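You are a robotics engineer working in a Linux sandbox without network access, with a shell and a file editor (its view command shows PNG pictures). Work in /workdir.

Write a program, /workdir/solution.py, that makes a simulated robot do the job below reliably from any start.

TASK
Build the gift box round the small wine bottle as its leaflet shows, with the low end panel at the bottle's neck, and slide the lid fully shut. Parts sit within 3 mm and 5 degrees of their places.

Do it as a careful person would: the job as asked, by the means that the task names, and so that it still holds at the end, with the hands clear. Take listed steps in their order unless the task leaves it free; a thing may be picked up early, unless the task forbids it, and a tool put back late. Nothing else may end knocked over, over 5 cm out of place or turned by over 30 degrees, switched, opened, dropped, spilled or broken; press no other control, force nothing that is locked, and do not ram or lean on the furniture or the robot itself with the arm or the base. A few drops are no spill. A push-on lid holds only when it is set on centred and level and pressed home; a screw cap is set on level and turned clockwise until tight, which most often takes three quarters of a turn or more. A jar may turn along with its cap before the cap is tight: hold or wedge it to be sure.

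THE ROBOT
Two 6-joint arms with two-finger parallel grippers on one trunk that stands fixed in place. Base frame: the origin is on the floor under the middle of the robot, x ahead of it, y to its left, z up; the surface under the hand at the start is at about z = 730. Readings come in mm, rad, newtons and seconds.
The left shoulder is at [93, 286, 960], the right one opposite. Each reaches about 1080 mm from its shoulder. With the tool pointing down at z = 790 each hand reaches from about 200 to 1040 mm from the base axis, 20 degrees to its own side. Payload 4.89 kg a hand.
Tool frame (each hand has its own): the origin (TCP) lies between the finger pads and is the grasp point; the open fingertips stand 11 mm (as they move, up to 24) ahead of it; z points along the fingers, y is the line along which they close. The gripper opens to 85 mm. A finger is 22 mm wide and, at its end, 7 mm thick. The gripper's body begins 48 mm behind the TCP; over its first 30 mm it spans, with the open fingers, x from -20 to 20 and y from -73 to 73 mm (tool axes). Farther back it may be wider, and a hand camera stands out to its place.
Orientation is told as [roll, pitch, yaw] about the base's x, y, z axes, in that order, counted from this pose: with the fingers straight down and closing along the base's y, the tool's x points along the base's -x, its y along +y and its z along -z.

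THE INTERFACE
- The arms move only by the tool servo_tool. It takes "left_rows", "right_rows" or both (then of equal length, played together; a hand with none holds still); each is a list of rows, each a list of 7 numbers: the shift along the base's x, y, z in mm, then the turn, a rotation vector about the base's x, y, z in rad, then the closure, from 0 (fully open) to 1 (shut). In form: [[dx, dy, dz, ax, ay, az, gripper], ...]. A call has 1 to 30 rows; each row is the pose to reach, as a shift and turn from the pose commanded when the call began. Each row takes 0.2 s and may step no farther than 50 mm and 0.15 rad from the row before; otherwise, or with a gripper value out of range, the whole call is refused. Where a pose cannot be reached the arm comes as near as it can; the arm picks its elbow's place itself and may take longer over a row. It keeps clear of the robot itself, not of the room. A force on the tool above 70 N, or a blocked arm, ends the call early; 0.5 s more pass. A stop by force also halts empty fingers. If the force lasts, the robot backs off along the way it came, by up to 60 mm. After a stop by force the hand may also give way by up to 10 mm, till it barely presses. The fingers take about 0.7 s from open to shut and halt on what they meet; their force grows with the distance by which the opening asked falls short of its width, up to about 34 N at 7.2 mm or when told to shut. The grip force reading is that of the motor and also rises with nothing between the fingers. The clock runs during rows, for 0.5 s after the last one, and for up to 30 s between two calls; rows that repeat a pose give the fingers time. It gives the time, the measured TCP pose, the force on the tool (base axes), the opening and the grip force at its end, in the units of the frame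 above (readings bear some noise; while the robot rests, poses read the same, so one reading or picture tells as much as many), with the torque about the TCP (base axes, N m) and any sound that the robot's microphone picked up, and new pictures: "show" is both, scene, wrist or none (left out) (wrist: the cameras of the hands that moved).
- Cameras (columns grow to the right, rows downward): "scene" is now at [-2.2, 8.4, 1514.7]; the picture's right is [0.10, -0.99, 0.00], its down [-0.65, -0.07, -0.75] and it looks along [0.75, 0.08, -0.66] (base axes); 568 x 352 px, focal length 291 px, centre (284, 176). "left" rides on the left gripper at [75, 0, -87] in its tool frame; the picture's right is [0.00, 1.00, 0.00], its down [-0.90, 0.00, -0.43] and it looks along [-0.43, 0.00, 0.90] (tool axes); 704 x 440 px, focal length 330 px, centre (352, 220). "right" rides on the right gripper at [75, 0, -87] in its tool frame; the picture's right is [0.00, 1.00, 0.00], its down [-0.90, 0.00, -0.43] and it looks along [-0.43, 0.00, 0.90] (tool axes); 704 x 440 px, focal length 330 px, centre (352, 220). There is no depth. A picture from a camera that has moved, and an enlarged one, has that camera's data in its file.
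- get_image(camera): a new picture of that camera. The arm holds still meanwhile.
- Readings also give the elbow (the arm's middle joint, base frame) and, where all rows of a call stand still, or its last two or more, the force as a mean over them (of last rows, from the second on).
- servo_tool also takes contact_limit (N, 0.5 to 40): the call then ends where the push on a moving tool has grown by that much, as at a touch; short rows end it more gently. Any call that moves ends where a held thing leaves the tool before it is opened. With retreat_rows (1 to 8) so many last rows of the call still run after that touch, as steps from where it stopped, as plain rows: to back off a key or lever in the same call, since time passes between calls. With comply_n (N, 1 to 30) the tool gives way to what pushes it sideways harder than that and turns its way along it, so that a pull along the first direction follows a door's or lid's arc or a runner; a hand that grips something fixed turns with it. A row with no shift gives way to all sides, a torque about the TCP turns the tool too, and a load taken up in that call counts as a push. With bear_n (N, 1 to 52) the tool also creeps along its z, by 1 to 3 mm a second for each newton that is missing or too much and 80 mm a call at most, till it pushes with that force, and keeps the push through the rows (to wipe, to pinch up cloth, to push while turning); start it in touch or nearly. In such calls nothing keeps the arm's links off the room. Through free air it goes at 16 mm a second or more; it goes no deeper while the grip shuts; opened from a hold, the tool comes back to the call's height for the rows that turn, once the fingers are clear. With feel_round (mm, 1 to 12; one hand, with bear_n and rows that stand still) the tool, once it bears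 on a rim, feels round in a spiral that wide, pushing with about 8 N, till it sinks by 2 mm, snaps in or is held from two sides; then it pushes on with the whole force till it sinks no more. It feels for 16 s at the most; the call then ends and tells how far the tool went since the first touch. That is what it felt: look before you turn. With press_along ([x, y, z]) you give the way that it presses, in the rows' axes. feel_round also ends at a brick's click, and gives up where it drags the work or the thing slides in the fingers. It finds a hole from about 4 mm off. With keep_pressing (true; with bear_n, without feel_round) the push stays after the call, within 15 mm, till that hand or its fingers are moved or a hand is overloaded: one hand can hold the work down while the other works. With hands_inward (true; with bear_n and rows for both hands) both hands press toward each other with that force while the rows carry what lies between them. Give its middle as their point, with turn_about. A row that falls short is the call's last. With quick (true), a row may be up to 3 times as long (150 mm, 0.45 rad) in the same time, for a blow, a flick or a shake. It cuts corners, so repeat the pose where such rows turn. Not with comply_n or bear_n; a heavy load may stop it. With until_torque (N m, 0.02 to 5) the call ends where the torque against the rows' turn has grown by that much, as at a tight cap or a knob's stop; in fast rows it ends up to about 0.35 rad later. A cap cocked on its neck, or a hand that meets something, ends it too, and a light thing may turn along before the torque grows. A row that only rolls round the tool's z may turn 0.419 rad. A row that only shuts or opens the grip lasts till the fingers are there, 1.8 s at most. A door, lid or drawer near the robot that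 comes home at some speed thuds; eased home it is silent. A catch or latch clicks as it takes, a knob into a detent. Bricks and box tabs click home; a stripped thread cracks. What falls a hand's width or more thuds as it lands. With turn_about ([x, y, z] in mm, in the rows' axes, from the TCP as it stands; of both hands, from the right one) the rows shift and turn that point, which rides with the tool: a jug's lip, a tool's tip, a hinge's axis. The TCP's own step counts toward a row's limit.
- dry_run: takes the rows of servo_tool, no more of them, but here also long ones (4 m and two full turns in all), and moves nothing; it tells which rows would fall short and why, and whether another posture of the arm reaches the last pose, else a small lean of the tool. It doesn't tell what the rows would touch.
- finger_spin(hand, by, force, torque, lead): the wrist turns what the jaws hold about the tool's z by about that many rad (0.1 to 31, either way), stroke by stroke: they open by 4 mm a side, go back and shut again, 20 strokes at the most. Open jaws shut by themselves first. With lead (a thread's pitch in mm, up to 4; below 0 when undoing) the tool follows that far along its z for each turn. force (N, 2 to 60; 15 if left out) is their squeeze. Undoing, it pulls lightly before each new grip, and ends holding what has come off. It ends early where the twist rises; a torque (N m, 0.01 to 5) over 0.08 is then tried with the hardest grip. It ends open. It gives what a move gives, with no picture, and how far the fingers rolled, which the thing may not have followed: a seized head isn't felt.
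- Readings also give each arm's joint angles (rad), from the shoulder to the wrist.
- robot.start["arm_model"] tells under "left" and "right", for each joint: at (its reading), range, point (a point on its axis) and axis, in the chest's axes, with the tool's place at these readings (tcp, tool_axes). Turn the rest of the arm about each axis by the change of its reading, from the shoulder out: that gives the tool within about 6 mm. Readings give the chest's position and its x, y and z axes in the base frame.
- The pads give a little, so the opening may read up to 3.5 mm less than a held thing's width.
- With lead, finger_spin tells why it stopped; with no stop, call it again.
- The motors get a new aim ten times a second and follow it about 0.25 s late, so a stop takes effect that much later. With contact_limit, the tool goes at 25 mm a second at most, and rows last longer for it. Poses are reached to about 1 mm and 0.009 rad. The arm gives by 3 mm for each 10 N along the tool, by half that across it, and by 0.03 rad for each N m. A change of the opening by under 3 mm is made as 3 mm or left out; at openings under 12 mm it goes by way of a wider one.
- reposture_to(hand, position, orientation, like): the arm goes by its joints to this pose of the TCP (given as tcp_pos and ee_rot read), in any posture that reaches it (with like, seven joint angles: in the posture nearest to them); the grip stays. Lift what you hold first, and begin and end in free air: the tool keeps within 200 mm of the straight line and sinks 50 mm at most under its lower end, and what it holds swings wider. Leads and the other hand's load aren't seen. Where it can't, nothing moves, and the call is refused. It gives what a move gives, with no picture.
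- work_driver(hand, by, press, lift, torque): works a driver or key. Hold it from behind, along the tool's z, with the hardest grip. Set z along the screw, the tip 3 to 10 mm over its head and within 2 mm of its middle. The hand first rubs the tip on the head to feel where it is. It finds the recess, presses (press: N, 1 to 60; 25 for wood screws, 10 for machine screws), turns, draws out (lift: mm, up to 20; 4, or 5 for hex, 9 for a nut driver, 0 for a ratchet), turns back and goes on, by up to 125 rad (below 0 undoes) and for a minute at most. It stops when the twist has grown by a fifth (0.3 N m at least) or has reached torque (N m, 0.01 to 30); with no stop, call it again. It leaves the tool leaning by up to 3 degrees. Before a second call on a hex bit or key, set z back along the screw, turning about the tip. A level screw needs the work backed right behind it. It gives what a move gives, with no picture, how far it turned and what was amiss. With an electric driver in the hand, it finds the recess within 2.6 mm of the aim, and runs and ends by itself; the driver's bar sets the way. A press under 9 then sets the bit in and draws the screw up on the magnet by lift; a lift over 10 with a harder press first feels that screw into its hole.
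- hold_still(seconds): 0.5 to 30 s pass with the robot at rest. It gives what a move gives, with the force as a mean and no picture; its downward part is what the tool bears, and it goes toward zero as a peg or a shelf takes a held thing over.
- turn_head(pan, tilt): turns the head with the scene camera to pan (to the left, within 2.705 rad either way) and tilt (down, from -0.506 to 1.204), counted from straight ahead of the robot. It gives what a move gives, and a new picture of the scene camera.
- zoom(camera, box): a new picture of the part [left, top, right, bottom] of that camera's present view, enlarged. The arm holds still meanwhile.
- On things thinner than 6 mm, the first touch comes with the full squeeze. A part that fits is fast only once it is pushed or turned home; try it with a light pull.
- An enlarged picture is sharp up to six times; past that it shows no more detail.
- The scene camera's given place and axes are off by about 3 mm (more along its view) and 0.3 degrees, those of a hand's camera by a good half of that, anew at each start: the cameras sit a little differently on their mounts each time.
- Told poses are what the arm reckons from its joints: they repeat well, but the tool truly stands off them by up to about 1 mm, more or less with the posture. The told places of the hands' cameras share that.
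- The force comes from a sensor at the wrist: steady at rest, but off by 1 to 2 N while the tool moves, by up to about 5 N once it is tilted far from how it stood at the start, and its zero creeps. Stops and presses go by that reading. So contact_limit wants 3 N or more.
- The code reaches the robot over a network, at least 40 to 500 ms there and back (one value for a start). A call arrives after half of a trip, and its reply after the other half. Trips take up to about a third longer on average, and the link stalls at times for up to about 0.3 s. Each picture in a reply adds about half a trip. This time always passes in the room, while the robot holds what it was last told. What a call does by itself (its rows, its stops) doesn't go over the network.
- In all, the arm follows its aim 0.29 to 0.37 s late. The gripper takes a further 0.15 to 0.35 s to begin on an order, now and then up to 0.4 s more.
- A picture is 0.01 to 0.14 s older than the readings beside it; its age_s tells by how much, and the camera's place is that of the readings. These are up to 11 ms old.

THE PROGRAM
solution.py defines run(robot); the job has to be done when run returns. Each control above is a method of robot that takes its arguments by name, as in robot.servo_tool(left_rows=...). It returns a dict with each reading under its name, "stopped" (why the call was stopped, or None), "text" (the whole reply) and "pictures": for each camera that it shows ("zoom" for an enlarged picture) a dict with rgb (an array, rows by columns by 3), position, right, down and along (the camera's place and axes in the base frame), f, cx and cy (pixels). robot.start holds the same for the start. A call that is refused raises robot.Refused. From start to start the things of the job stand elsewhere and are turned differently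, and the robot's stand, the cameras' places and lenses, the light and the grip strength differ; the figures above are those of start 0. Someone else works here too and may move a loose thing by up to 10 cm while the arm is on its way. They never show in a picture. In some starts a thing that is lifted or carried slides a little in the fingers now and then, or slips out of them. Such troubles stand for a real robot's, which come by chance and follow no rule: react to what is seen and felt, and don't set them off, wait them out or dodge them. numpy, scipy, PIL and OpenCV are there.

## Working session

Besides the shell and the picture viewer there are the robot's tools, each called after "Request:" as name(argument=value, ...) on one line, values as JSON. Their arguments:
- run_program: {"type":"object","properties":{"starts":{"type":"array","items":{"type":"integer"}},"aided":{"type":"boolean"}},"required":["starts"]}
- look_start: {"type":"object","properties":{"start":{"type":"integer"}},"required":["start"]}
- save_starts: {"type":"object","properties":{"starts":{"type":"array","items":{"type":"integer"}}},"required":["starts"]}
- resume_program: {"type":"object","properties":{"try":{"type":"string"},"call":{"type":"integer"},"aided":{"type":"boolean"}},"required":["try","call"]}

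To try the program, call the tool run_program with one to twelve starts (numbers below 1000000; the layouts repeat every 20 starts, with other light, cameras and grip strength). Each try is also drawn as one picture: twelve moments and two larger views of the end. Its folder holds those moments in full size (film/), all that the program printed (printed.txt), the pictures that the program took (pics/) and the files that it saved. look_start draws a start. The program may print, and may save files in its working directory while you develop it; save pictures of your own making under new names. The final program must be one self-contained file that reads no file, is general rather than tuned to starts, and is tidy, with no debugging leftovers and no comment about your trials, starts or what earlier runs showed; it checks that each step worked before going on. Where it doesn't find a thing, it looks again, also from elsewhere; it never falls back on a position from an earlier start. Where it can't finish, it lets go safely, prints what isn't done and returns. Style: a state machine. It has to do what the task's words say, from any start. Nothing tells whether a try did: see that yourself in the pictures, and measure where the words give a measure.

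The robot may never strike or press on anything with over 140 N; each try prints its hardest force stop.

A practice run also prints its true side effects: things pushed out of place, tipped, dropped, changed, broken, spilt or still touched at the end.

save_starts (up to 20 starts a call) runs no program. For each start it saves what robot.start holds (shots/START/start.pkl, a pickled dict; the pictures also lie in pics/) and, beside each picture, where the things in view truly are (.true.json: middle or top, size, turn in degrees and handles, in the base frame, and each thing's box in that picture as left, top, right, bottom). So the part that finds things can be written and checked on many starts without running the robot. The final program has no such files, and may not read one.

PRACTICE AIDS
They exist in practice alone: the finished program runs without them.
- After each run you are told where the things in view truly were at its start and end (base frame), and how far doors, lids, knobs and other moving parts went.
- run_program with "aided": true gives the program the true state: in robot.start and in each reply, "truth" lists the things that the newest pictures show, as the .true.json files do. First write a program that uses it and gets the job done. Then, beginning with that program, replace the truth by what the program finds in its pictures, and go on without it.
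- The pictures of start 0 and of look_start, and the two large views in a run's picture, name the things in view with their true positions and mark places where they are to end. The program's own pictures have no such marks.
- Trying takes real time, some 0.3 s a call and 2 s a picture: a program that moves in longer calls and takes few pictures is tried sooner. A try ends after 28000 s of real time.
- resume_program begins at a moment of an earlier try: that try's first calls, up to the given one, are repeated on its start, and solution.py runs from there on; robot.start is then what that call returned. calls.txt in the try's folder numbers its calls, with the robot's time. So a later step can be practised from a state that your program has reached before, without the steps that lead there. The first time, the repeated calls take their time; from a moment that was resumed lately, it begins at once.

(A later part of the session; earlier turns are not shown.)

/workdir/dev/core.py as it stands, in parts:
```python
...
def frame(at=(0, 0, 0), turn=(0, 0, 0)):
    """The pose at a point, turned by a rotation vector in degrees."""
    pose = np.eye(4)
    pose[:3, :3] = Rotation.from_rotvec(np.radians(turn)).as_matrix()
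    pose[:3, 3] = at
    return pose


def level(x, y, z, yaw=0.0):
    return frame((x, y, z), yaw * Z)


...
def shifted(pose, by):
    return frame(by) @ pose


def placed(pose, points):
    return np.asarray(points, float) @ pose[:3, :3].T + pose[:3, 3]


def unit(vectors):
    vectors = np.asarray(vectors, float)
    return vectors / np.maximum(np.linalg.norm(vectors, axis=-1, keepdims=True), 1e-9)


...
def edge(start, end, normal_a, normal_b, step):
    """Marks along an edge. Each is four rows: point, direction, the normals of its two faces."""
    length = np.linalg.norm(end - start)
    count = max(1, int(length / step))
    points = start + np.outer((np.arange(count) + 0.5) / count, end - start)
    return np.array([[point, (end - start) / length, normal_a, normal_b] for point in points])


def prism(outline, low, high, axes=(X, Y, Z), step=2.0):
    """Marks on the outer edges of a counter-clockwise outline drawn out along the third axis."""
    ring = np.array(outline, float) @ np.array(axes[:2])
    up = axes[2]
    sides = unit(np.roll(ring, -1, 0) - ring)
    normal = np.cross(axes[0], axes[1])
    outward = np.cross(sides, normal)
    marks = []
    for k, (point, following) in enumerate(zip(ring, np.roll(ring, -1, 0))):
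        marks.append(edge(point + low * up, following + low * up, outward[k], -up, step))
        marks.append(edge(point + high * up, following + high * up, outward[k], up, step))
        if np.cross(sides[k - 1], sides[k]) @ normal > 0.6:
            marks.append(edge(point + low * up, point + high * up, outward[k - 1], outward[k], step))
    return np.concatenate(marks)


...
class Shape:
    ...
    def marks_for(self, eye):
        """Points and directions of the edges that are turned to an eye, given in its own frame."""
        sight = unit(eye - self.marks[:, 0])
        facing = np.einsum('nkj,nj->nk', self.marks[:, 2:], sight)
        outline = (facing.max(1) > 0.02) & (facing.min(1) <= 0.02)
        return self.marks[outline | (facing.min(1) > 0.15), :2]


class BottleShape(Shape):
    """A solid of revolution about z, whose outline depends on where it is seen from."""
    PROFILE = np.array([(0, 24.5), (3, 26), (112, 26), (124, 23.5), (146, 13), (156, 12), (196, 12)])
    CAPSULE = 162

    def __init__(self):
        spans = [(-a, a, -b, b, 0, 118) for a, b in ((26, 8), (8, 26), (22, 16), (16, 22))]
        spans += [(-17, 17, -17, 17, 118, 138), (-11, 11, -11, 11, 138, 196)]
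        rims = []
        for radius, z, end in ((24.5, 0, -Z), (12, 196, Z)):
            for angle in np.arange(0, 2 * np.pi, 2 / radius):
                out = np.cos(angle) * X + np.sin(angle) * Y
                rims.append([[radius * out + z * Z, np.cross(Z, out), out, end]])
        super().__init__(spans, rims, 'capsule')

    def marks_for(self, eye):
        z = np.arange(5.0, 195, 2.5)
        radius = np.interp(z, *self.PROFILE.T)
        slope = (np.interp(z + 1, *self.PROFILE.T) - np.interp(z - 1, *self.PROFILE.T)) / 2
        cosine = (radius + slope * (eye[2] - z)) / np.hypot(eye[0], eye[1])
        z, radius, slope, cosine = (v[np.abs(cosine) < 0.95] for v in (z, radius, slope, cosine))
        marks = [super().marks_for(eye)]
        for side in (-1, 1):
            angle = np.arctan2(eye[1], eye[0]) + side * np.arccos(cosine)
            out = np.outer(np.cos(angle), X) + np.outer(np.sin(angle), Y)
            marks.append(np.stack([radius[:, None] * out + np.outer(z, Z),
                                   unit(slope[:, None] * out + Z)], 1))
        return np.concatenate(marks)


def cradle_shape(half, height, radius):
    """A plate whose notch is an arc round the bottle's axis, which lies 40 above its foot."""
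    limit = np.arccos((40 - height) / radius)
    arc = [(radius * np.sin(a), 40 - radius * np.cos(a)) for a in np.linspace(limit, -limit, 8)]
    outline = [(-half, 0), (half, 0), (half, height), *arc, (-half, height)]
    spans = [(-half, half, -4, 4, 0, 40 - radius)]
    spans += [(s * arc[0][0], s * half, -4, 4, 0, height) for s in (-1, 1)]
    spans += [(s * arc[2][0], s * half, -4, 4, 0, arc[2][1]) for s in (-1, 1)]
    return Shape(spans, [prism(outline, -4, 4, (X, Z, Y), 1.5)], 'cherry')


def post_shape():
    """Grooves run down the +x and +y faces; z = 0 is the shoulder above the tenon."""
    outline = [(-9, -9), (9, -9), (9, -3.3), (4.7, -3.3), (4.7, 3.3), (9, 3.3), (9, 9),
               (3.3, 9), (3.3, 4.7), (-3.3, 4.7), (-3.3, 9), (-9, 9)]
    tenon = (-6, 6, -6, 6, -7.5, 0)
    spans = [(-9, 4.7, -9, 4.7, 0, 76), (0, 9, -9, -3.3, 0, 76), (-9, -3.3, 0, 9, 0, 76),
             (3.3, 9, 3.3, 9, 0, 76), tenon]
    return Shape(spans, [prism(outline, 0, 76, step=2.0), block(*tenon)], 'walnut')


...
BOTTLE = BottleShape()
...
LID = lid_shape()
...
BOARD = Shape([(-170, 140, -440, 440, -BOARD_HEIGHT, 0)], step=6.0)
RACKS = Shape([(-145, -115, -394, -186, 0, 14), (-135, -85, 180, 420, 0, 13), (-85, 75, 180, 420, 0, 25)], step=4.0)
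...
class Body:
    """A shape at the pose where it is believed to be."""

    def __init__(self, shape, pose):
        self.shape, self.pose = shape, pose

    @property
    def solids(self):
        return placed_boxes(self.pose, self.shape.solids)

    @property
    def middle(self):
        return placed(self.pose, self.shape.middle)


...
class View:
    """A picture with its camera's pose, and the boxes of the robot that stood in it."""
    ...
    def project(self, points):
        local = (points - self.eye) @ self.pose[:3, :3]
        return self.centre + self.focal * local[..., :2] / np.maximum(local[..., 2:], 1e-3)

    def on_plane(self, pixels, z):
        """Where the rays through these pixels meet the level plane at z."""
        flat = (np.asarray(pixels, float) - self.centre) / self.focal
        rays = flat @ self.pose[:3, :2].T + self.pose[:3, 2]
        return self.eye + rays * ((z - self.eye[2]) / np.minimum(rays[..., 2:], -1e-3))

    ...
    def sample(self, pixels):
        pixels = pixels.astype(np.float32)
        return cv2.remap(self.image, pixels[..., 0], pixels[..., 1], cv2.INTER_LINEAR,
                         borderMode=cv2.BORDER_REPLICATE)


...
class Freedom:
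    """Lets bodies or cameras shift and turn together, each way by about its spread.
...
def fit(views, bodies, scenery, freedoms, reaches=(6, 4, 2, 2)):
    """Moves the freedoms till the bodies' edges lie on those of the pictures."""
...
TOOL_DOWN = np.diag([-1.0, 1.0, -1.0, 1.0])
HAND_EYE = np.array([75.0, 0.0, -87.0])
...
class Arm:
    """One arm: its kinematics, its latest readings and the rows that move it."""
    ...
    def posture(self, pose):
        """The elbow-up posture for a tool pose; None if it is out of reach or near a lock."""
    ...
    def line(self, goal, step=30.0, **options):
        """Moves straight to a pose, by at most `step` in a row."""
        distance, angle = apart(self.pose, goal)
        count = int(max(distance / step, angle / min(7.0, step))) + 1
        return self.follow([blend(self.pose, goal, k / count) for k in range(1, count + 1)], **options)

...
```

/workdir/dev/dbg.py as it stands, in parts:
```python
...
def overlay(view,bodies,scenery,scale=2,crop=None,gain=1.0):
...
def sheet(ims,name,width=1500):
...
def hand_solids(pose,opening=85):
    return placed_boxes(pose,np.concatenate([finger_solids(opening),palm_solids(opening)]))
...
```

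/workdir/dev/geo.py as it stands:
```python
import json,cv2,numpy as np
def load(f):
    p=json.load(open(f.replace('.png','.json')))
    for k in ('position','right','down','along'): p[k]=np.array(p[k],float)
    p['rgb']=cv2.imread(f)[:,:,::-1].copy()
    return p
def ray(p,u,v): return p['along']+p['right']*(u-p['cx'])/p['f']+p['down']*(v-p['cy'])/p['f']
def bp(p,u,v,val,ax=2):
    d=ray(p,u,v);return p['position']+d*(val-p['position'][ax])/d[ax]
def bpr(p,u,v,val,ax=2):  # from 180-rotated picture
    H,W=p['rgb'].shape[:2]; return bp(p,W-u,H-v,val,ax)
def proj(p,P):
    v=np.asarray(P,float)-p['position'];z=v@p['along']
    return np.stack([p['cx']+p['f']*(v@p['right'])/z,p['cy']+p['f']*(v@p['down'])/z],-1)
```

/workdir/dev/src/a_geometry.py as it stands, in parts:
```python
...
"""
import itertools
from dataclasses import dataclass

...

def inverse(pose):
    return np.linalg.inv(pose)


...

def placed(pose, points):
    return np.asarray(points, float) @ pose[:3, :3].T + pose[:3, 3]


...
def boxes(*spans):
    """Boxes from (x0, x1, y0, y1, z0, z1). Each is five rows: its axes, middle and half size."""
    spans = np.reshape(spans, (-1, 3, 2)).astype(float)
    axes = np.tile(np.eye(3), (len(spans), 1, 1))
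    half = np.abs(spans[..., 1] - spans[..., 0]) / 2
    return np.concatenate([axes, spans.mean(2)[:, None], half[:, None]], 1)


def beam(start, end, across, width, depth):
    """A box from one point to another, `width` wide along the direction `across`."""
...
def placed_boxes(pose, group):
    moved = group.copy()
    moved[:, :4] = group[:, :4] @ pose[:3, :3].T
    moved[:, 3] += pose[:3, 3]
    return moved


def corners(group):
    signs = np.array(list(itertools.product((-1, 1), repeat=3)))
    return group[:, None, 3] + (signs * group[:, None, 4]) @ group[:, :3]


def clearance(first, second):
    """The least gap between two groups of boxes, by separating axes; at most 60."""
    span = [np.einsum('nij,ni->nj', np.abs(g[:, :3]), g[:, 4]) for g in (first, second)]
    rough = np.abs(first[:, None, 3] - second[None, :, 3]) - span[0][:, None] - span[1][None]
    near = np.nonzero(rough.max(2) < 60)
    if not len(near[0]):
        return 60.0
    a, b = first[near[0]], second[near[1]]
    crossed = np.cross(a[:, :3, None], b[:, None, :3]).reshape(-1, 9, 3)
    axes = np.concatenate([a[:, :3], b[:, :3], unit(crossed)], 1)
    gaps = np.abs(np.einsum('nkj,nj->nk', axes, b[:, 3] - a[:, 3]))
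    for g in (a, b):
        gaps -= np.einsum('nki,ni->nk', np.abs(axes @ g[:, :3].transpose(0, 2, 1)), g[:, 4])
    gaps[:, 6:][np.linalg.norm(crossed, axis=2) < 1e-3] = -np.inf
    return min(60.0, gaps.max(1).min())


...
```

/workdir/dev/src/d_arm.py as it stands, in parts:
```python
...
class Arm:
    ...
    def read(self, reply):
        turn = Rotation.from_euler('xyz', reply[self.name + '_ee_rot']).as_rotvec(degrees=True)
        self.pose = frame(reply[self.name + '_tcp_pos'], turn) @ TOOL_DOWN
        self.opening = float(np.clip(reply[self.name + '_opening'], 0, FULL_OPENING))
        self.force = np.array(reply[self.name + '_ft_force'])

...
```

View /workdir/pics/m1.png

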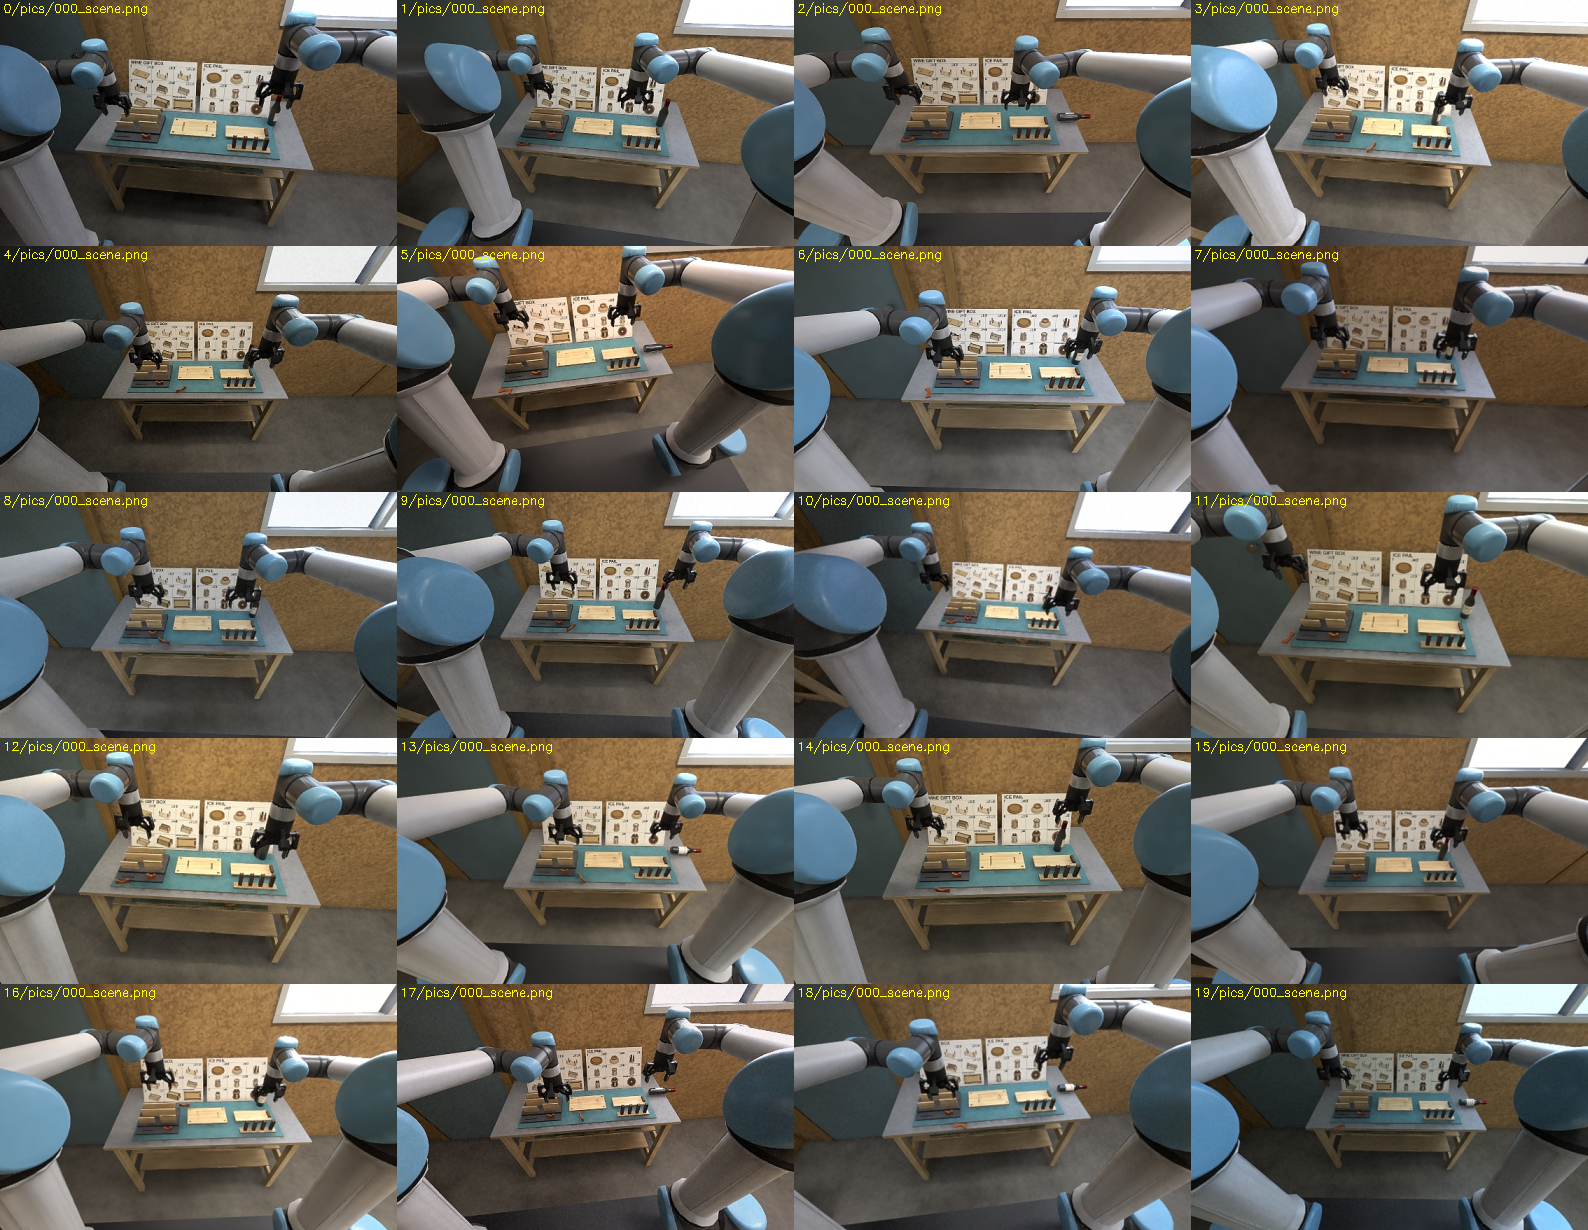

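```bash
cd /workdir; cat > solution.py <<'E'
import sys,pickle; sys.path.insert(0,'/workdir/dev')
from core import *
def run(robot):
    T={t['name']:t for t in robot.start['truth']}
    O=np.array(T['small sliding lid']['centre'])+[20,286,0];O[2]=756
    arms={n:Arm(robot,n) for n in ('left','right')};data=[]
    def away(a): a.line(level(O[0]-220,O[1]+a.side*480,1050)@TOOL_DOWN,45)
    def view(a,P,yaw,lean,d,tag,z=0):
        R=frame(turn=yaw*Z)@frame(turn=-lean*Y)@TOOL_DOWN
        t=HAND_EYE+d*np.array([-np.sin(.3),0,np.cos(.3)])
        G=shifted(R,P-R[:3,:3]@t);p=a.posture(G)
        if p is None: print('unreach',tag);return
        a.line(G,45)
        if z:
            w=352/z;h=220/z;p=robot.zoom(camera=a.name,box=[int(352-w),int(172-h),int(352+w),int(172+h)])['pictures']['zoom']
        else: p=robot.get_image(camera=a.name)['pictures'][a.name]
        data.append((a.name,tag,p,a.pose,None))
    for a in arms.values(): away(a)
    a=arms['right']
    for yaw,lean,d in ((0,0,230),(80,0,230),(0,25,200),(-80,0,230)): view(a,O,yaw,lean,d,'floor')
    view(a,O+[0,-170,0],0,0,300,'floor')
    view(a,O+[-20,-180,8],0,-15,200,'nose',3)
    view(a,O+[-20,-180,8],-90,45,200,'nose',3)
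    view(a,O+[-20,-385,8],0,-15,200,'handle',3)
    view(a,O+[-20,-290,8],80,45,300,'handle',3)
    b=np.array(T['small wine bottle']['centre']);view(a,b,0,-15,300,'bottle',2.5)
    view(a,b,0,20,300,'bottle',2.5)
    view(a,O+[150,-400,100],80,30,450,'leaflet')
    away(a)
    pickle.dump((O,data),open('data.pkl','wb'))
E
```

```text
(no output)
```

Request:
run_program(starts=[2], aided=true)

```text
start 2: the program ran to its end; ended at 55 s after 27 calls; force stops 0; side effects: none; picture: runs/012_start2/film.png
truly, at the start (base frame, mm): grooved walnut corner post middle [555.0, -145.0, 790.0], turned 0.0 degrees; grooved walnut corner post middle [555.0, -195.0, 790.0], turned -90.0 degrees; grooved walnut corner post middle [555.0, -245.0, 790.0], turned -90.0 degrees; grooved walnut corner post middle [555.0, -295.0, 790.0], turned -180.0 degrees; railed side panel middle [686.0, 370.0, 785.0], turned -90.0 degrees; railed side panel middle [741.0, 370.0, 785.0], turned -90.0 degrees; tall end panel middle [625.0, 306.0, 785.0], turned -90.0 degrees; low end panel middle [625.0, 434.0, 779.0], turned -90.0 degrees; bottle neck cradle middle [570.0, 306.0, 766.0], turned -90.0 degrees; bottle foot cradle middle [538.0, 462.0, 756.0], turned -80.0 degrees; small wine bottle middle [711.0, -505.0, 756.0], turned -177.0 degrees; small sliding lid middle [665.0, -216.0, 769.0], turned -90.0 degrees; mortised gift box floor middle [685.0, 70.0, 749.0], turned -90.0 degrees; teal kit board middle [670.0, 70.0, 748.0], turned -90.0 degrees; gift box leaflet middle [939.0, 295.0, 863.0], turned -90.0 degrees; ice pail leaflet middle [939.0, -155.0, 863.0], turned -90.0 degrees
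truly, at the end (base frame, mm): grooved walnut corner post middle [555.0, -145.0, 790.0], turned 0.0 degrees; grooved walnut corner post middle [555.0, -195.0, 790.0], turned -90.0 degrees; grooved walnut corner post middle [555.0, -245.0, 790.0], turned -90.0 degrees; grooved walnut corner post middle [555.0, -295.0, 790.0], turned -180.0 degrees; railed side panel middle [686.0, 370.0, 785.0], turned -90.0 degrees; railed side panel middle [741.0, 370.0, 785.0], turned -90.0 degrees; tall end panel middle [625.0, 306.0, 785.0], turned -90.0 degrees; low end panel middle [625.0, 434.0, 779.0], turned -90.0 degrees; bottle neck cradle middle [570.0, 306.0, 766.0], turned -90.0 degrees; bottle foot cradle middle [538.0, 462.0, 756.0], turned -80.0 degrees; small wine bottle middle [711.0, -505.0, 756.0], turned -177.0 degrees; small sliding lid middle [665.0, -216.0, 769.0], turned -90.0 degrees
```

```bash
cd /workdir; cat > dev/t3.py <<'E'
import sys,pickle,time; sys.path.insert(0,'/workdir/dev')
from core import *
from dbg import *
np.set_printoptions(precision=2,suppress=True,linewidth=160)
O,data=pickle.load(open(f'/workdir/runs/012_start2/data.pkl','rb'))
mount,off=pickle.load(open('/tmp/cal_011_start2_right.pkl','rb'))
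K=level(*(O+off));B=lambda s,*a:Body(s,K@level(*a))
lid=B(LID,-20,-286,2,-90);fix=[B(BOARD,0,0,-14),B(RACKS,0,0,-14)]
bottle=Body(BOTTLE,frame(np.array([711,-505+98,756])+off,(90,0,0)));bottle.pose=frame(bottle.middle)@frame(turn=(0,0,3))@frame(-bottle.middle)@bottle.pose
V=[(d[1],View(d[2],mount,hand_solids(d[3]))) for d in data]
bv=[v for t,v in V if t=='bottle']
f=Freedom([bottle],[3,3,.1,1,1,5],level(*bottle.middle));fit(bv,[bottle],fix,[f],(25,15,8,5));print(f.value)
ims=[overlay(v,[lid,bottle]+fix,[],1,None,1.7) for t,v in V if t!='floor']
sheet(ims,'/workdir/pics/o1.png',1420)
pickle.dump((V,K,bottle.pose),open('/tmp/v12.pkl','wb'))
print([(t,v.size,v.focal) for t,v in V][5:])
E
python dev/t3.py
```

```text
[ 0.29 -0.09 -0.55 -1.26 -0.05 -1.48]
[('nose', array([704, 440]), 987.0), ('nose', array([704, 440]), 987.0), ('handle', array([704, 440]), 987.0), ('handle', array([704, 440]), 987.0), ('bottle', array([704, 440]), 824.3), ('bottle', array([704, 440]), 824.3), ('leaflet', array([704, 440]), 329.7)]
```

View /workdir/pics/o1.png

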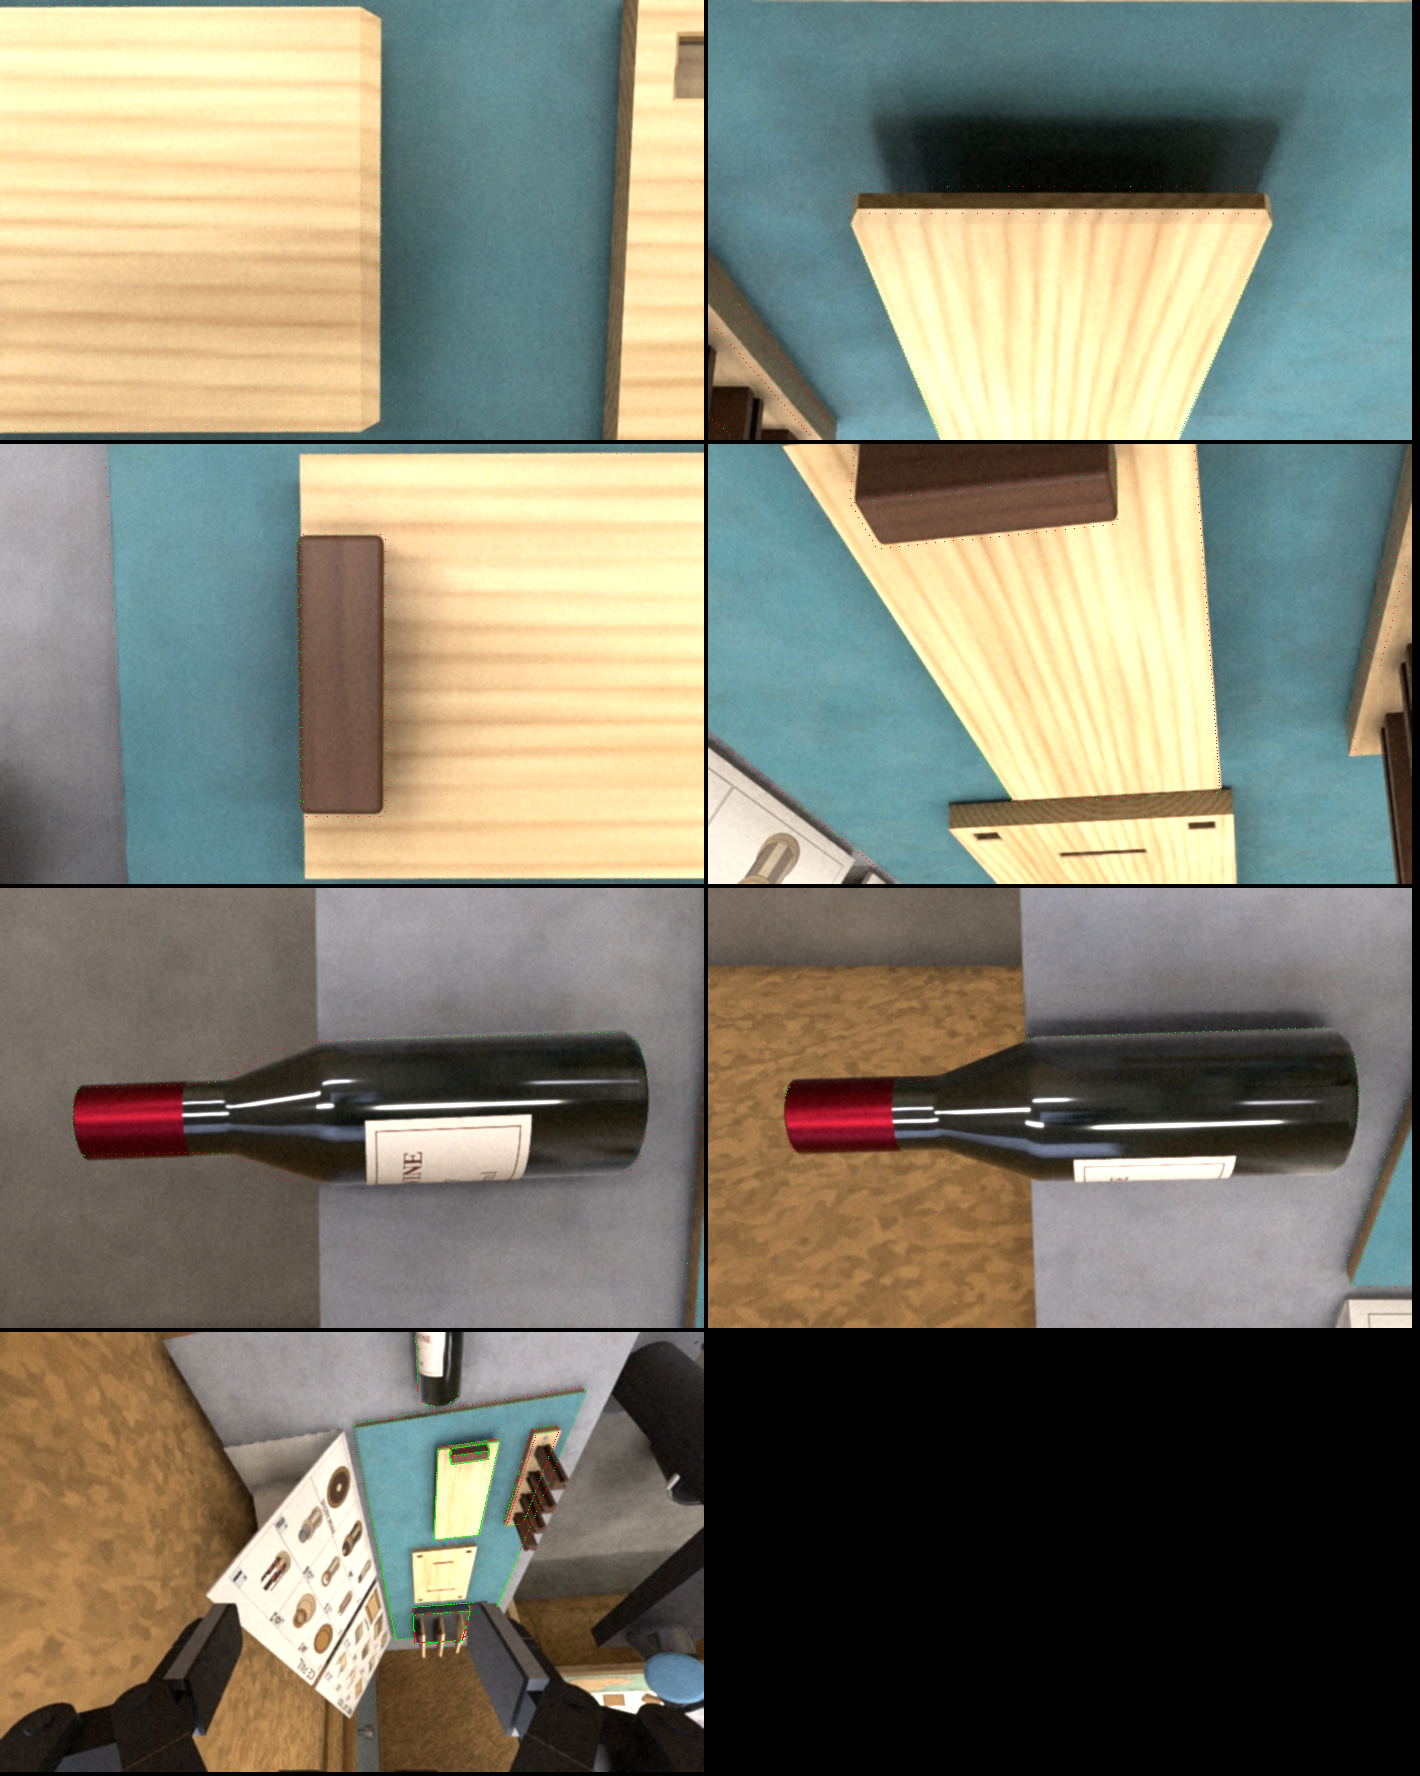

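```bash
cd /workdir; cat > dev/t4.py <<'E'
import sys,pickle,time; sys.path.insert(0,'/workdir/dev')
from core import *
from dbg import *
np.set_printoptions(precision=1,suppress=True,linewidth=180)
V,K,bp=pickle.load(open('/tmp/v12.pkl','rb'))
k=K[:3,3]
v=[v for t,v in V if t=='bottle'][0]
# bottle silhouette
ax=bp[:3,2];eye=v.eye
out=[]
for z in (0.5,2,4,8,30,60,100,106,110,114,120,130,140,144,148,152,158,165,190,195):
    c=placed(bp,[0,0,z]);n=unit(np.cross(ax,c-eye));r=np.arange(8,31,.1);res=[]
    for s in (-1,1):
        px=v.project(c+s*r[:,None]*n);col=v.sample(px[None])[0]
        g=np.linalg.norm(np.gradient(col,axis=0),axis=1);g=cv2.GaussianBlur(g[None],(9,1),2)[0]
        ok=np.nonzero(g>0.35*g[len(r)//8:].max())[0];j=ok[-1];j=max(0,j-10)+g[max(0,j-10):j+1].argmax();res.append(r[j])
    out.append((z,*res))
print(np.array(out).T)
def tri(v,u,w,z): return v.on_plane([u,w],z)-k
n0,n1=[v for t,v in V if t=='nose'];h0,h1=[v for t,v in V if t=='handle'];L=V[-1][1]
print('nose',tri(n0,360,7,764),tri(n0,360,431,764),tri(n0,381,18,763),tri(n0,381,421,763))
print('tail',tri(h0,300,455-444,764),tri(h0,305,878-444,764),'handle',tri(h0,299,536-444,779),tri(h0,383,536-444,779),tri(h0,383,812-444,779))
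print('board',tri(h0,108,10,742),tri(h0,127,430,742))
print('leaflet foot',tri(L,343,1430-1332,730),tri(L,391,1637-1332,730),'top',tri(L,207,1593-1332,995),tri(L,349,1717-1332,995))
print('table',tri(L,165,1341-1332,730),tri(L,630,1340-1332,730),tri(L,253,1497-1332,730),tri(v,317,20,730))
print('post rack',tri(L,535,1428-1332,756),tri(L,561,1427-1332,756),tri(L,505,1524-1332,756))
O,data=pickle.load(open(f'/workdir/runs/011_start2/data.pkl','rb'))
for arm,tag in (('right','posts'),('left','rack')):
    mount,off=pickle.load(open(f'/tmp/cal_011_start2_{arm}.pkl','rb'));k=O+off
    W=[View(d[2],mount,hand_solids(d[3])) for d in data if d[1]==tag]
    f=lambda v,x,y,z:tri(v,170+x/2-.25,y/2-.25,z)
    if arm=='right':
        print(f(W[0],95,821-684,756),f(W[0],640,817-684,756),f(W[2],806-744,834-684,756),f(W[2],1413-744,831-684,756),f(W[2],838-744,919-684,756),f(W[2],1381-744,917-684,756))
        print('lid bar',f(W[2],905-744,995-684,742),f(W[2],1420-744,997-684,742))
    else:
        print(f(W[0],37,77,755),f(W[0],692,77,755),f(W[0],50,225,767),f(W[0],680,225,767),f(W[2],755-744,236,767),f(W[2],1467-744,236,767),f(W[2],765-744,212,755))
E
python dev/t4.py
```

```text
[[  0.5   2.    4.    8.   30.   60.  100.  106.  110.  114.  120.  130.  140.  144.  148.  152.  158.  165.  190.  195. ]
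 [ 26.2  26.5  26.7  26.4  26.3  26.2  12.2  12.1  29.2  23.5  21.3  17.5  14.2  13.3  13.2  13.1  13.4  13.2  13.1  13. ]
 [ 30.7  24.6  30.8  29.6  29.7  25.7  27.6  24.9  26.8  23.2  21.   17.4  13.8  13.1  13.2  13.1  13.6  13.5  13.7  13.7]]
nose [ -62.1 -179.1    8.1] [  22.5 -179.2    8.1] [ -60.2 -175.     7.1] [  20.6 -174.8    7.1]
tail [ -62.3 -396.7    8.1] [  22.3 -396.7    8.1] handle [ -45.7 -396.2   23.1] [ -45.7 -380.9   23.1] [   5.4 -380.8   23.1]
board [ -66.2 -439.3  -13.9] [  26.9 -439.3  -13.9]
leaflet foot [ 158.4 -430.9  -25.9] [155.7 448.1 -25.9] top [ 303.  -439.8  239.1] [304.3 411.8 239.1]
table [ 343.9 -587.9  -25.9] [-203.5 -491.   -25.9] [ 350.3 -321.2  -25.9] [ -49.  -588.9  -25.9]
post rack [-111.3 -404.2    0.1] [-146.7 -399.4    0.1] [-112.  -190.3    0.1]
[-147.2 -393.9    0.1] [-147.7 -184.9    0.1] [-148.2 -393.2    0.1] [-147.9 -185.5    0.1] [-113.  -394.2    0.1] [-112.4 -184.5    0.1]
lid bar [ -59.2 -384.5  -13.9] [ -55.9 -143.8  -13.9]
[-134.4  177.7   -1.1] [-134.4  421.7   -1.1] [-83.1 177.1  10.9] [-83.1 422.7  10.9] [-83.3 177.4  10.9] [-83.3 424.2  10.9] [-84.2 177.8  -1.1]
```

```bash
cd /workdir/dev/src; python - <<'E'
import re
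s=open('a_geometry.py').read()
s=s.replace("import itertools\n","import functools\nimport itertools\n")
s=s.replace('''def corners(group):''','''def grown(group, by):
    bigger = group.copy()
    bigger[:, 4] += by
    return bigger


def corners(group):''')
s=s.replace('''def inverse(pose):''','''def inverse(pose):''')
s=s.replace('''def placed(pose, points):''','''def backed(pose, by):
    """A tool pose drawn back along its fingers."""
    return pose @ frame(-by * Z)


def placed(pose, points):''')
open('a_geometry.py','w').write(s)
E
cat > b_models.py <<'E'
# ---------------------------------------------------------------------------- models of the things

def edge(start, end, normal_a, normal_b, step):
    """Marks along an edge. Each is four rows: point, direction, the normals of its two faces."""
    length = np.linalg.norm(end - start)
    count = max(1, int(length / step))
    points = start + np.outer((np.arange(count) + 0.5) / count, end - start)
    return np.array([[point, (end - start) / length, normal_a, normal_b] for point in points])


def prism(outline, low, high, axes=(X, Y, Z), step=2.0):
    """Marks on the outer edges of a counter-clockwise outline drawn out along the third axis."""
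    ring = np.array(outline, float) @ np.array(axes[:2])
    up = axes[2]
    sides = unit(np.roll(ring, -1, 0) - ring)
    normal = np.cross(axes[0], axes[1])
    outward = np.cross(sides, normal)
    marks = []
    for k, (point, following) in enumerate(zip(ring, np.roll(ring, -1, 0))):
        marks.append(edge(point + low * up, following + low * up, outward[k], -up, step))
        marks.append(edge(point + high * up, following + high * up, outward[k], up, step))
        if np.cross(sides[k - 1], sides[k]) @ normal > 0.6:
            marks.append(edge(point + low * up, point + high * up, outward[k - 1], outward[k], step))
    return np.concatenate(marks)


def block(x0, x1, y0, y1, z0, z1, step=2.0):
    return prism([(x0, y0), (x1, y0), (x1, y1), (x0, y1)], z0, z1, step=step)


def rim(x, y, half_x, half_y, step=2.0):
    """Marks round a rectangle that is seen from above at z = 0."""
    marks = block(x - half_x, x + half_x, y - half_y, y + half_y, -10, 0, step)
    marks = marks[marks[:, 0, 2] == 0]
    marks[:, 2:] = Z
    return marks


class Shape:
    """A solid: `solids` are its boxes and `marks` lie on its edges."""

    def __init__(self, spans, marks=None, step=2.0):
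        self.solids = boxes(*spans)
        self.marks = np.concatenate(marks or [block(*span, step) for span in spans])
        self.corners = corners(self.solids).reshape(-1, 3)
        self.middle = (self.corners.min(0) + self.corners.max(0)) / 2

    def marks_for(self, eye):
        """Points and directions of the edges that are turned to an eye, given in its own frame."""
        sight = unit(eye - self.marks[:, 0])
        facing = np.einsum('nkj,nj->nk', self.marks[:, 2:], sight)
        outline = (facing.max(1) > 0.02) & (facing.min(1) <= 0.02)
        return self.marks[outline | (facing.min(1) > 0.15), :2]


class BottleShape(Shape):
    """A solid of revolution about z, whose outline depends on where it is seen from."""
    PROFILE = np.array([(0, 26), (107, 26), (142, 13), (157, 13), (158, 13.3), (196, 13.3)])

    def __init__(self):
        spans = [(-a, a, -b, b, 0, 110) for a, b in ((26, 8), (8, 26), (22, 16), (16, 22))]
        spans += [(-17, 17, -17, 17, 110, 130), (-13, 13, -7, 7, 130, 196), (-7, 7, -13, 13, 130, 196)]
        rings = []
        for radius, z, end in ((26, 0, -Z), (13.3, 158, None), (13.3, 196, Z)):
            for angle in np.arange(0, 2 * np.pi, 2 / radius):
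                out = np.cos(angle) * X + np.sin(angle) * Y
                rings.append([[radius * out + z * Z, np.cross(Z, out), out, out if end is None else end]])
        super().__init__(spans, rings)

    def marks_for(self, eye):
        z = np.arange(2.0, 195, 2.5)
        radius = np.interp(z, *self.PROFILE.T)
        slope = (np.interp(z + 2, *self.PROFILE.T) - np.interp(z - 2, *self.PROFILE.T)) / 4
        cosine = (radius + slope * (eye[2] - z)) / np.hypot(eye[0], eye[1])
        z, radius, slope, cosine = (v[np.abs(cosine) < 0.95] for v in (z, radius, slope, cosine))
        marks = [super().marks_for(eye)]
        for side in (-1, 1):
            angle = np.arctan2(eye[1], eye[0]) + side * np.arccos(cosine)
            out = np.outer(np.cos(angle), X) + np.outer(np.sin(angle), Y)
            marks.append(np.stack([radius[:, None] * out + np.outer(z, Z),
                                   unit(slope[:, None] * out + Z)], 1))
        return np.concatenate(marks)


def cradle_shape(half, height, radius):
    """A plate whose notch is an arc round the bottle's axis, which lies 40 above its foot."""
    limit = np.arccos((40 - height) / radius)
    arc = [(radius * np.sin(a), 40 - radius * np.cos(a)) for a in np.linspace(limit, -limit, 8)]
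    outline = [(-half, 0), (half, 0), (half, height), *arc, (-half, height)]
    spans = [(-half, half, -4, 4, 0, 40 - radius)]
    spans += [(s * arc[0][0], s * half, -4, 4, 0, height) for s in (-1, 1)]
    spans += [(s * arc[2][0], s * half, -4, 4, 0, arc[2][1]) for s in (-1, 1)]
    return Shape(spans, [prism(outline, -4, 4, (X, Z, Y), 1.5)])


def post_shape():
    """Grooves run down the +x and +y faces; z = 0 is the shoulder above the tenon."""
    outline = [(-9, -9), (9, -9), (9, -3.3), (4.7, -3.3), (4.7, 3.3), (9, 3.3), (9, 9),
               (3.3, 9), (3.3, 4.7), (-3.3, 4.7), (-3.3, 9), (-9, 9)]
    tenon = (-6, 6, -6, 6, -7.5, 0)
    spans = [(-9, 4.7, -9, 4.7, 0, 76), (0, 9, -9, -3.3, 0, 76), (-9, -3.3, 0, 9, 0, 76),
             (3.3, 9, 3.3, 9, 0, 76), tenon]
    return Shape(spans, [prism(outline, 0, 76), block(-6, 6, -6, 6, -7, 0)])


def lid_shape():
    """The tapered nose is at -x and the handle at +x; z = 0 is the underside."""
    outline = [(-111, -40.5), (-107, -42.5), (111, -42.5), (111, 42.5), (-107, 42.5), (-111, 40.5)]
    plate = prism(outline, 0, 6, step=3.0)
    nose = plate[:, 0, 0] < -110
    plate[nose, 0, 2] = 1.2 + 0.6 * plate[nose, 0, 2]
    spans = [(-111, 111, -42.5, 42.5, 0, 6), (94.5, 110.5, -26, 26, 6, 22)]
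    return Shape(spans, [plate, block(95, 110, -25.5, 25.5, 6, 21.5)])


@dataclass(frozen=True, eq=False)
class Kind:
    """A sort of part.

    spots: points inside it that show its material. ups: its axes that can point up when it
    lies loose. sites: where fingers can take it, best first, each the axis along which they
    close and the box between them. twins: turns about z that leave it as it was. entry: how
    far before its seat it first touches the box.
    """
    name: str
    shape: Shape
    material: str
    spots: tuple
    ups: tuple
    sites: tuple
    twins: tuple = (0,)
    entry: float = 8.0


def panel_kind(name, shape, half, height, face, twins):
    sites = [(1, (x - 11, x + 11, *face, height - 18, height)) for x in (0, -half / 2, half / 2)]
    sites += [(2, (x - 11, x + 11, -3, 3, 0, height)) for x in (0, -half / 2, half / 2)]
    spots = [(x * half, 0, z * height) for x in (0, -0.8, 0.8) for z in (0.45, 0.15, 0.7)]
    return Kind(name, shape, 'pine', tuple(spots), (Z, Y, -Y, -Z), tuple(sites), twins, 76.0)


# Plates have x along their length, y across their faces and z = 0 at their lower edge.
POST = Kind('corner post', post_shape(), 'walnut', tuple((0, 0, z) for z in (38, 8, 23, 53, 68)),
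            (X, -X, Y, -Y, Z, -Z),
            tuple((axis, (-9, 9, -9, 9, z, z + 30)) for z in (46, 23) for axis in (0, 1)))
FOOT_CRADLE = Kind('foot cradle', cradle_shape(35, 27, 26.4), 'cherry',
                   ((0, 0, 7), (-15, 0, 8), (15, 0, 8), (-29, 0, 7), (29, 0, 7), (-29, 0, 20), (29, 0, 20)),
                   (Z, Y, -Z),
                   ((0, (-35, 35, -4, 4, 11, 27)), (1, (17, 35, -4, 4, 10, 24)), (1, (-35, -17, -4, 4, 10, 24))),
                   (0, 180))
NECK_CRADLE = Kind('neck cradle', cradle_shape(22, 37, 13.4), 'cherry',
                   ((0, 0, 15), (-16, 0, 7), (16, 0, 7), (-17, 0, 28), (17, 0, 28)), (Z, Y, -Z, X),
                   ((1, (-11, 11, -4, 4, 11, 29)), (0, (-22, 22, -4, 4, 15, 37))), (0, 180))
BOTTLE = Kind('bottle', BottleShape(), 'capsule', ((0, 0, 178), (0, 0, 166), (0, 0, 190)), (Z, Y),
              ((0, (-26, 26, -9, 9, 67, 89)), (0, (-26, 26, -9, 9, 82, 104))), tuple(range(0, 360, 10)), 10.0)
SIDE_PANEL = panel_kind('side panel', Shape([(-103, 103, -3, 3, 0, 76), (-98.6, 98.6, 3, 13, 71, 76),
                                             (-98.6, 98.6, 3, 13, 58.7, 64.7)]), 103, 76, (-3, 13), (0,))
TALL_PANEL = panel_kind('tall end panel', Shape([(-47, 47, -3, 3, 0, 76)]), 47, 76, (-3, 3), (0, 180))
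LOW_PANEL = panel_kind('low end panel', Shape([(-47, 47, -3, 3, 0, 64)]), 47, 64, (-3, 3), (0, 180))
LID = Kind('lid', lid_shape(), 'pine', tuple((x, y, 3) for x in (0, -90, 70) for y in (0, -30, 30)), (Z,),
           ((0, (94.5, 110.5, -11, 11, 7, 22)),))

# The box floor has z = 0 at its top and the bottle's foot towards +y.
FLOOR = Shape([(-67, 67, -123, 123, -14, 0)],
              [rim(0, 0, 67, 123), rim(0, 60, 35.2, 4.2), rim(0, -72, 22.2, 4.2)]
              + [rim(x, y, 6.2, 6.2) for x in (-52, 52) for y in (-108, 108)])

# The leaflet's steps, each with its part's seat in the floor's frame.
STEPS = [(POST, level(52, 108, 0, 180)), (POST, level(52, -108, 0, 90)),
         (POST, level(-52, 108, 0, -90)), (POST, level(-52, -108, 0, 0)),
         (FOOT_CRADLE, level(0, 60, -8)), (NECK_CRADLE, level(0, -72, -8)),
         (BOTTLE, frame((0, 98, 32), 90 * X)),
         (SIDE_PANEL, level(52, 0, 0, 90)), (SIDE_PANEL, level(-52, 0, 0, -90)),
         (TALL_PANEL, level(0, 108, 0)), (LOW_PANEL, level(0, -108, 0)),
         (LID, level(0, -6, 64.8, -90))]

# The kit's frame is that of the floor as it is laid out on the board.
TABLE_HEIGHT, TABLE_TOP, BOARD_TOP = 730.0, -26.0, -14.0
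BOARD = Shape([(-170, 140, -440, 440, TABLE_TOP, BOARD_TOP)], step=6.0)
RACK_SPANS = [(-148, -112, -395, -185, BOARD_TOP, 0), (-135, -84, 177, 423, BOARD_TOP, -1),
              (-84, 75, 177, 423, BOARD_TOP, 11)]
RACKS = Shape(RACK_SPANS + [(-56, 16, -385, -190, BOARD_TOP, 2)], [block(*span, 4.0) for span in RACK_SPANS])
TABLE_AND_LEAFLETS = np.concatenate([boxes((-900, 900, -1200, 1200, -90, TABLE_TOP)),
                                     beam((161, 0, -28), (307, 0, 237), Y, 880, 8)])
RACKED = [(POST, level(-130, y, 0, yaw)) for y, yaw in ((-215, 0), (-265, -90), (-315, -90), (-365, 180))]
RACKED += [(NECK_CRADLE, level(-115, 236, -9.5, -90)), (SIDE_PANEL, level(50, 300, -9.5, -90)),
           (SIDE_PANEL, level(-5, 300, -9.5, -90)), (TALL_PANEL, level(-60, 236, -9.5, -90)),
           (LOW_PANEL, level(-60, 364, -9.5, -90)), (LID, level(-20, -286, 2, -90))]


class Body:
    """A shape at the pose where it is believed to be."""

    def __init__(self, shape, pose):
        self.shape, self.pose = shape, pose

    @property
    def solids(self):
        return placed_boxes(self.pose, self.shape.solids)

    @property
    def middle(self):
        return placed(self.pose, self.shape.middle)

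    @property
    def corners(self):
        return placed(self.pose, self.shape.corners)


class Part(Body):
    """A part of the kit; `step` is the number of the step that built it in, if one has."""

    def __init__(self, kind, pose):
        super().__init__(kind.shape, pose)
        self.kind, self.step = kind, None


E
python - <<'E'
import sys; sys.path.insert(0,'/workdir/dev')
import pickle,numpy as np,cv2,json,glob
from geo import *
np.set_printoptions(precision=2,suppress=True,linewidth=180)
def ch(p,P,r=0):
    u,v=proj(p,P).round().astype(int);c=p['rgb'][v-r:v+r+1,u-r:u+r+1].reshape(-1,3).mean(0)
    return np.r_[np.log((c[0]+5)/(c[1]+5)),np.log((c[2]+5)/(c[1]+5)),c.mean()/100]
for s in range(20):
    p=load(glob.glob(f'/workdir/shots/{s}/pics/*scene.png')[0]);T=json.load(open(glob.glob(f'/workdir/shots/{s}/pics/*scene.true.json')[0]))
    T=T if isinstance(T,list) else T['things']
    l=[t for t in T if 'lid' in t['name']][0]['centre'];K=np.array([l[0]+20,l[1]+286,756])
    print(s,ch(p,K+[-120,0,-14],2),ch(p,K,2),ch(p,K+[-50,-520,-26],1))
E
```

```text
0 [-0.36  0.05  1.13] [ 0.11 -0.25  1.92] [-0.01  0.05  1.46]
1 [-0.36  0.04  1.13] [ 0.13 -0.27  1.88] [-0.03  0.05  1.52]
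2 [-0.32  0.01  1.03] [ 0.17 -0.3   1.76] [0.02 0.01 1.39]
3 [-0.34  0.03  1.37] [ 0.06 -0.28  2.22] [-0.02  0.04  2.07]
4 [-0.31 -0.02  1.11] [ 0.16 -0.33  1.84] [ 0.01 -0.02  1.35]
5 [-0.24 -0.03  1.31] [ 0.15 -0.32  2.1 ] [ 0.07 -0.03  1.52]
6 [-0.38  0.08  1.32] [ 0.1  -0.21  2.17] [-0.04  0.07  1.74]
7 [-0.34  0.08  0.97] [ 0.17 -0.25  1.48] [-0.02  0.09  1.57]
8 [-0.39  0.1   1.05] [ 0.1  -0.22  1.71] [-0.06  0.09  1.31]
9 [-0.35  0.04  1.12] [ 0.14 -0.27  1.91] [-0.01  0.04  1.4 ]
10 [-0.35  0.05  1.33] [ 0.11 -0.25  2.17] [-0.02  0.05  1.52]
11 [-0.34 -0.    1.09] [ 0.14 -0.31  1.85] [-0.03  0.01  1.59]
12 [-0.32 -0.02  1.39] [ 0.08 -0.3   2.2 ] [ 0.01 -0.02  1.64]
13 [-0.32 -0.01  1.15] [ 0.16 -0.31  1.9 ] [ 0.02 -0.01  1.65]
14 [-0.34  0.    1.24] [ 0.12 -0.29  1.97] [-0.01  0.01  1.51]
15 [-0.33  0.03  1.05] [ 0.16 -0.28  1.71] [-0.    0.03  1.23]
16 [-0.32  0.01  1.32] [ 0.15 -0.29  2.09] [0.01 0.   1.87]
17 [-0.3   0.03  1.13] [ 0.17 -0.29  1.89] [0.03 0.01 1.76]
18 [-0.37  0.07  1.25] [ 0.12 -0.23  2.02] [-0.03  0.05  1.74]
19 [-0.45  0.1   0.91] [ 0.06 -0.23  1.46] [-0.11  0.1   1.37]
```

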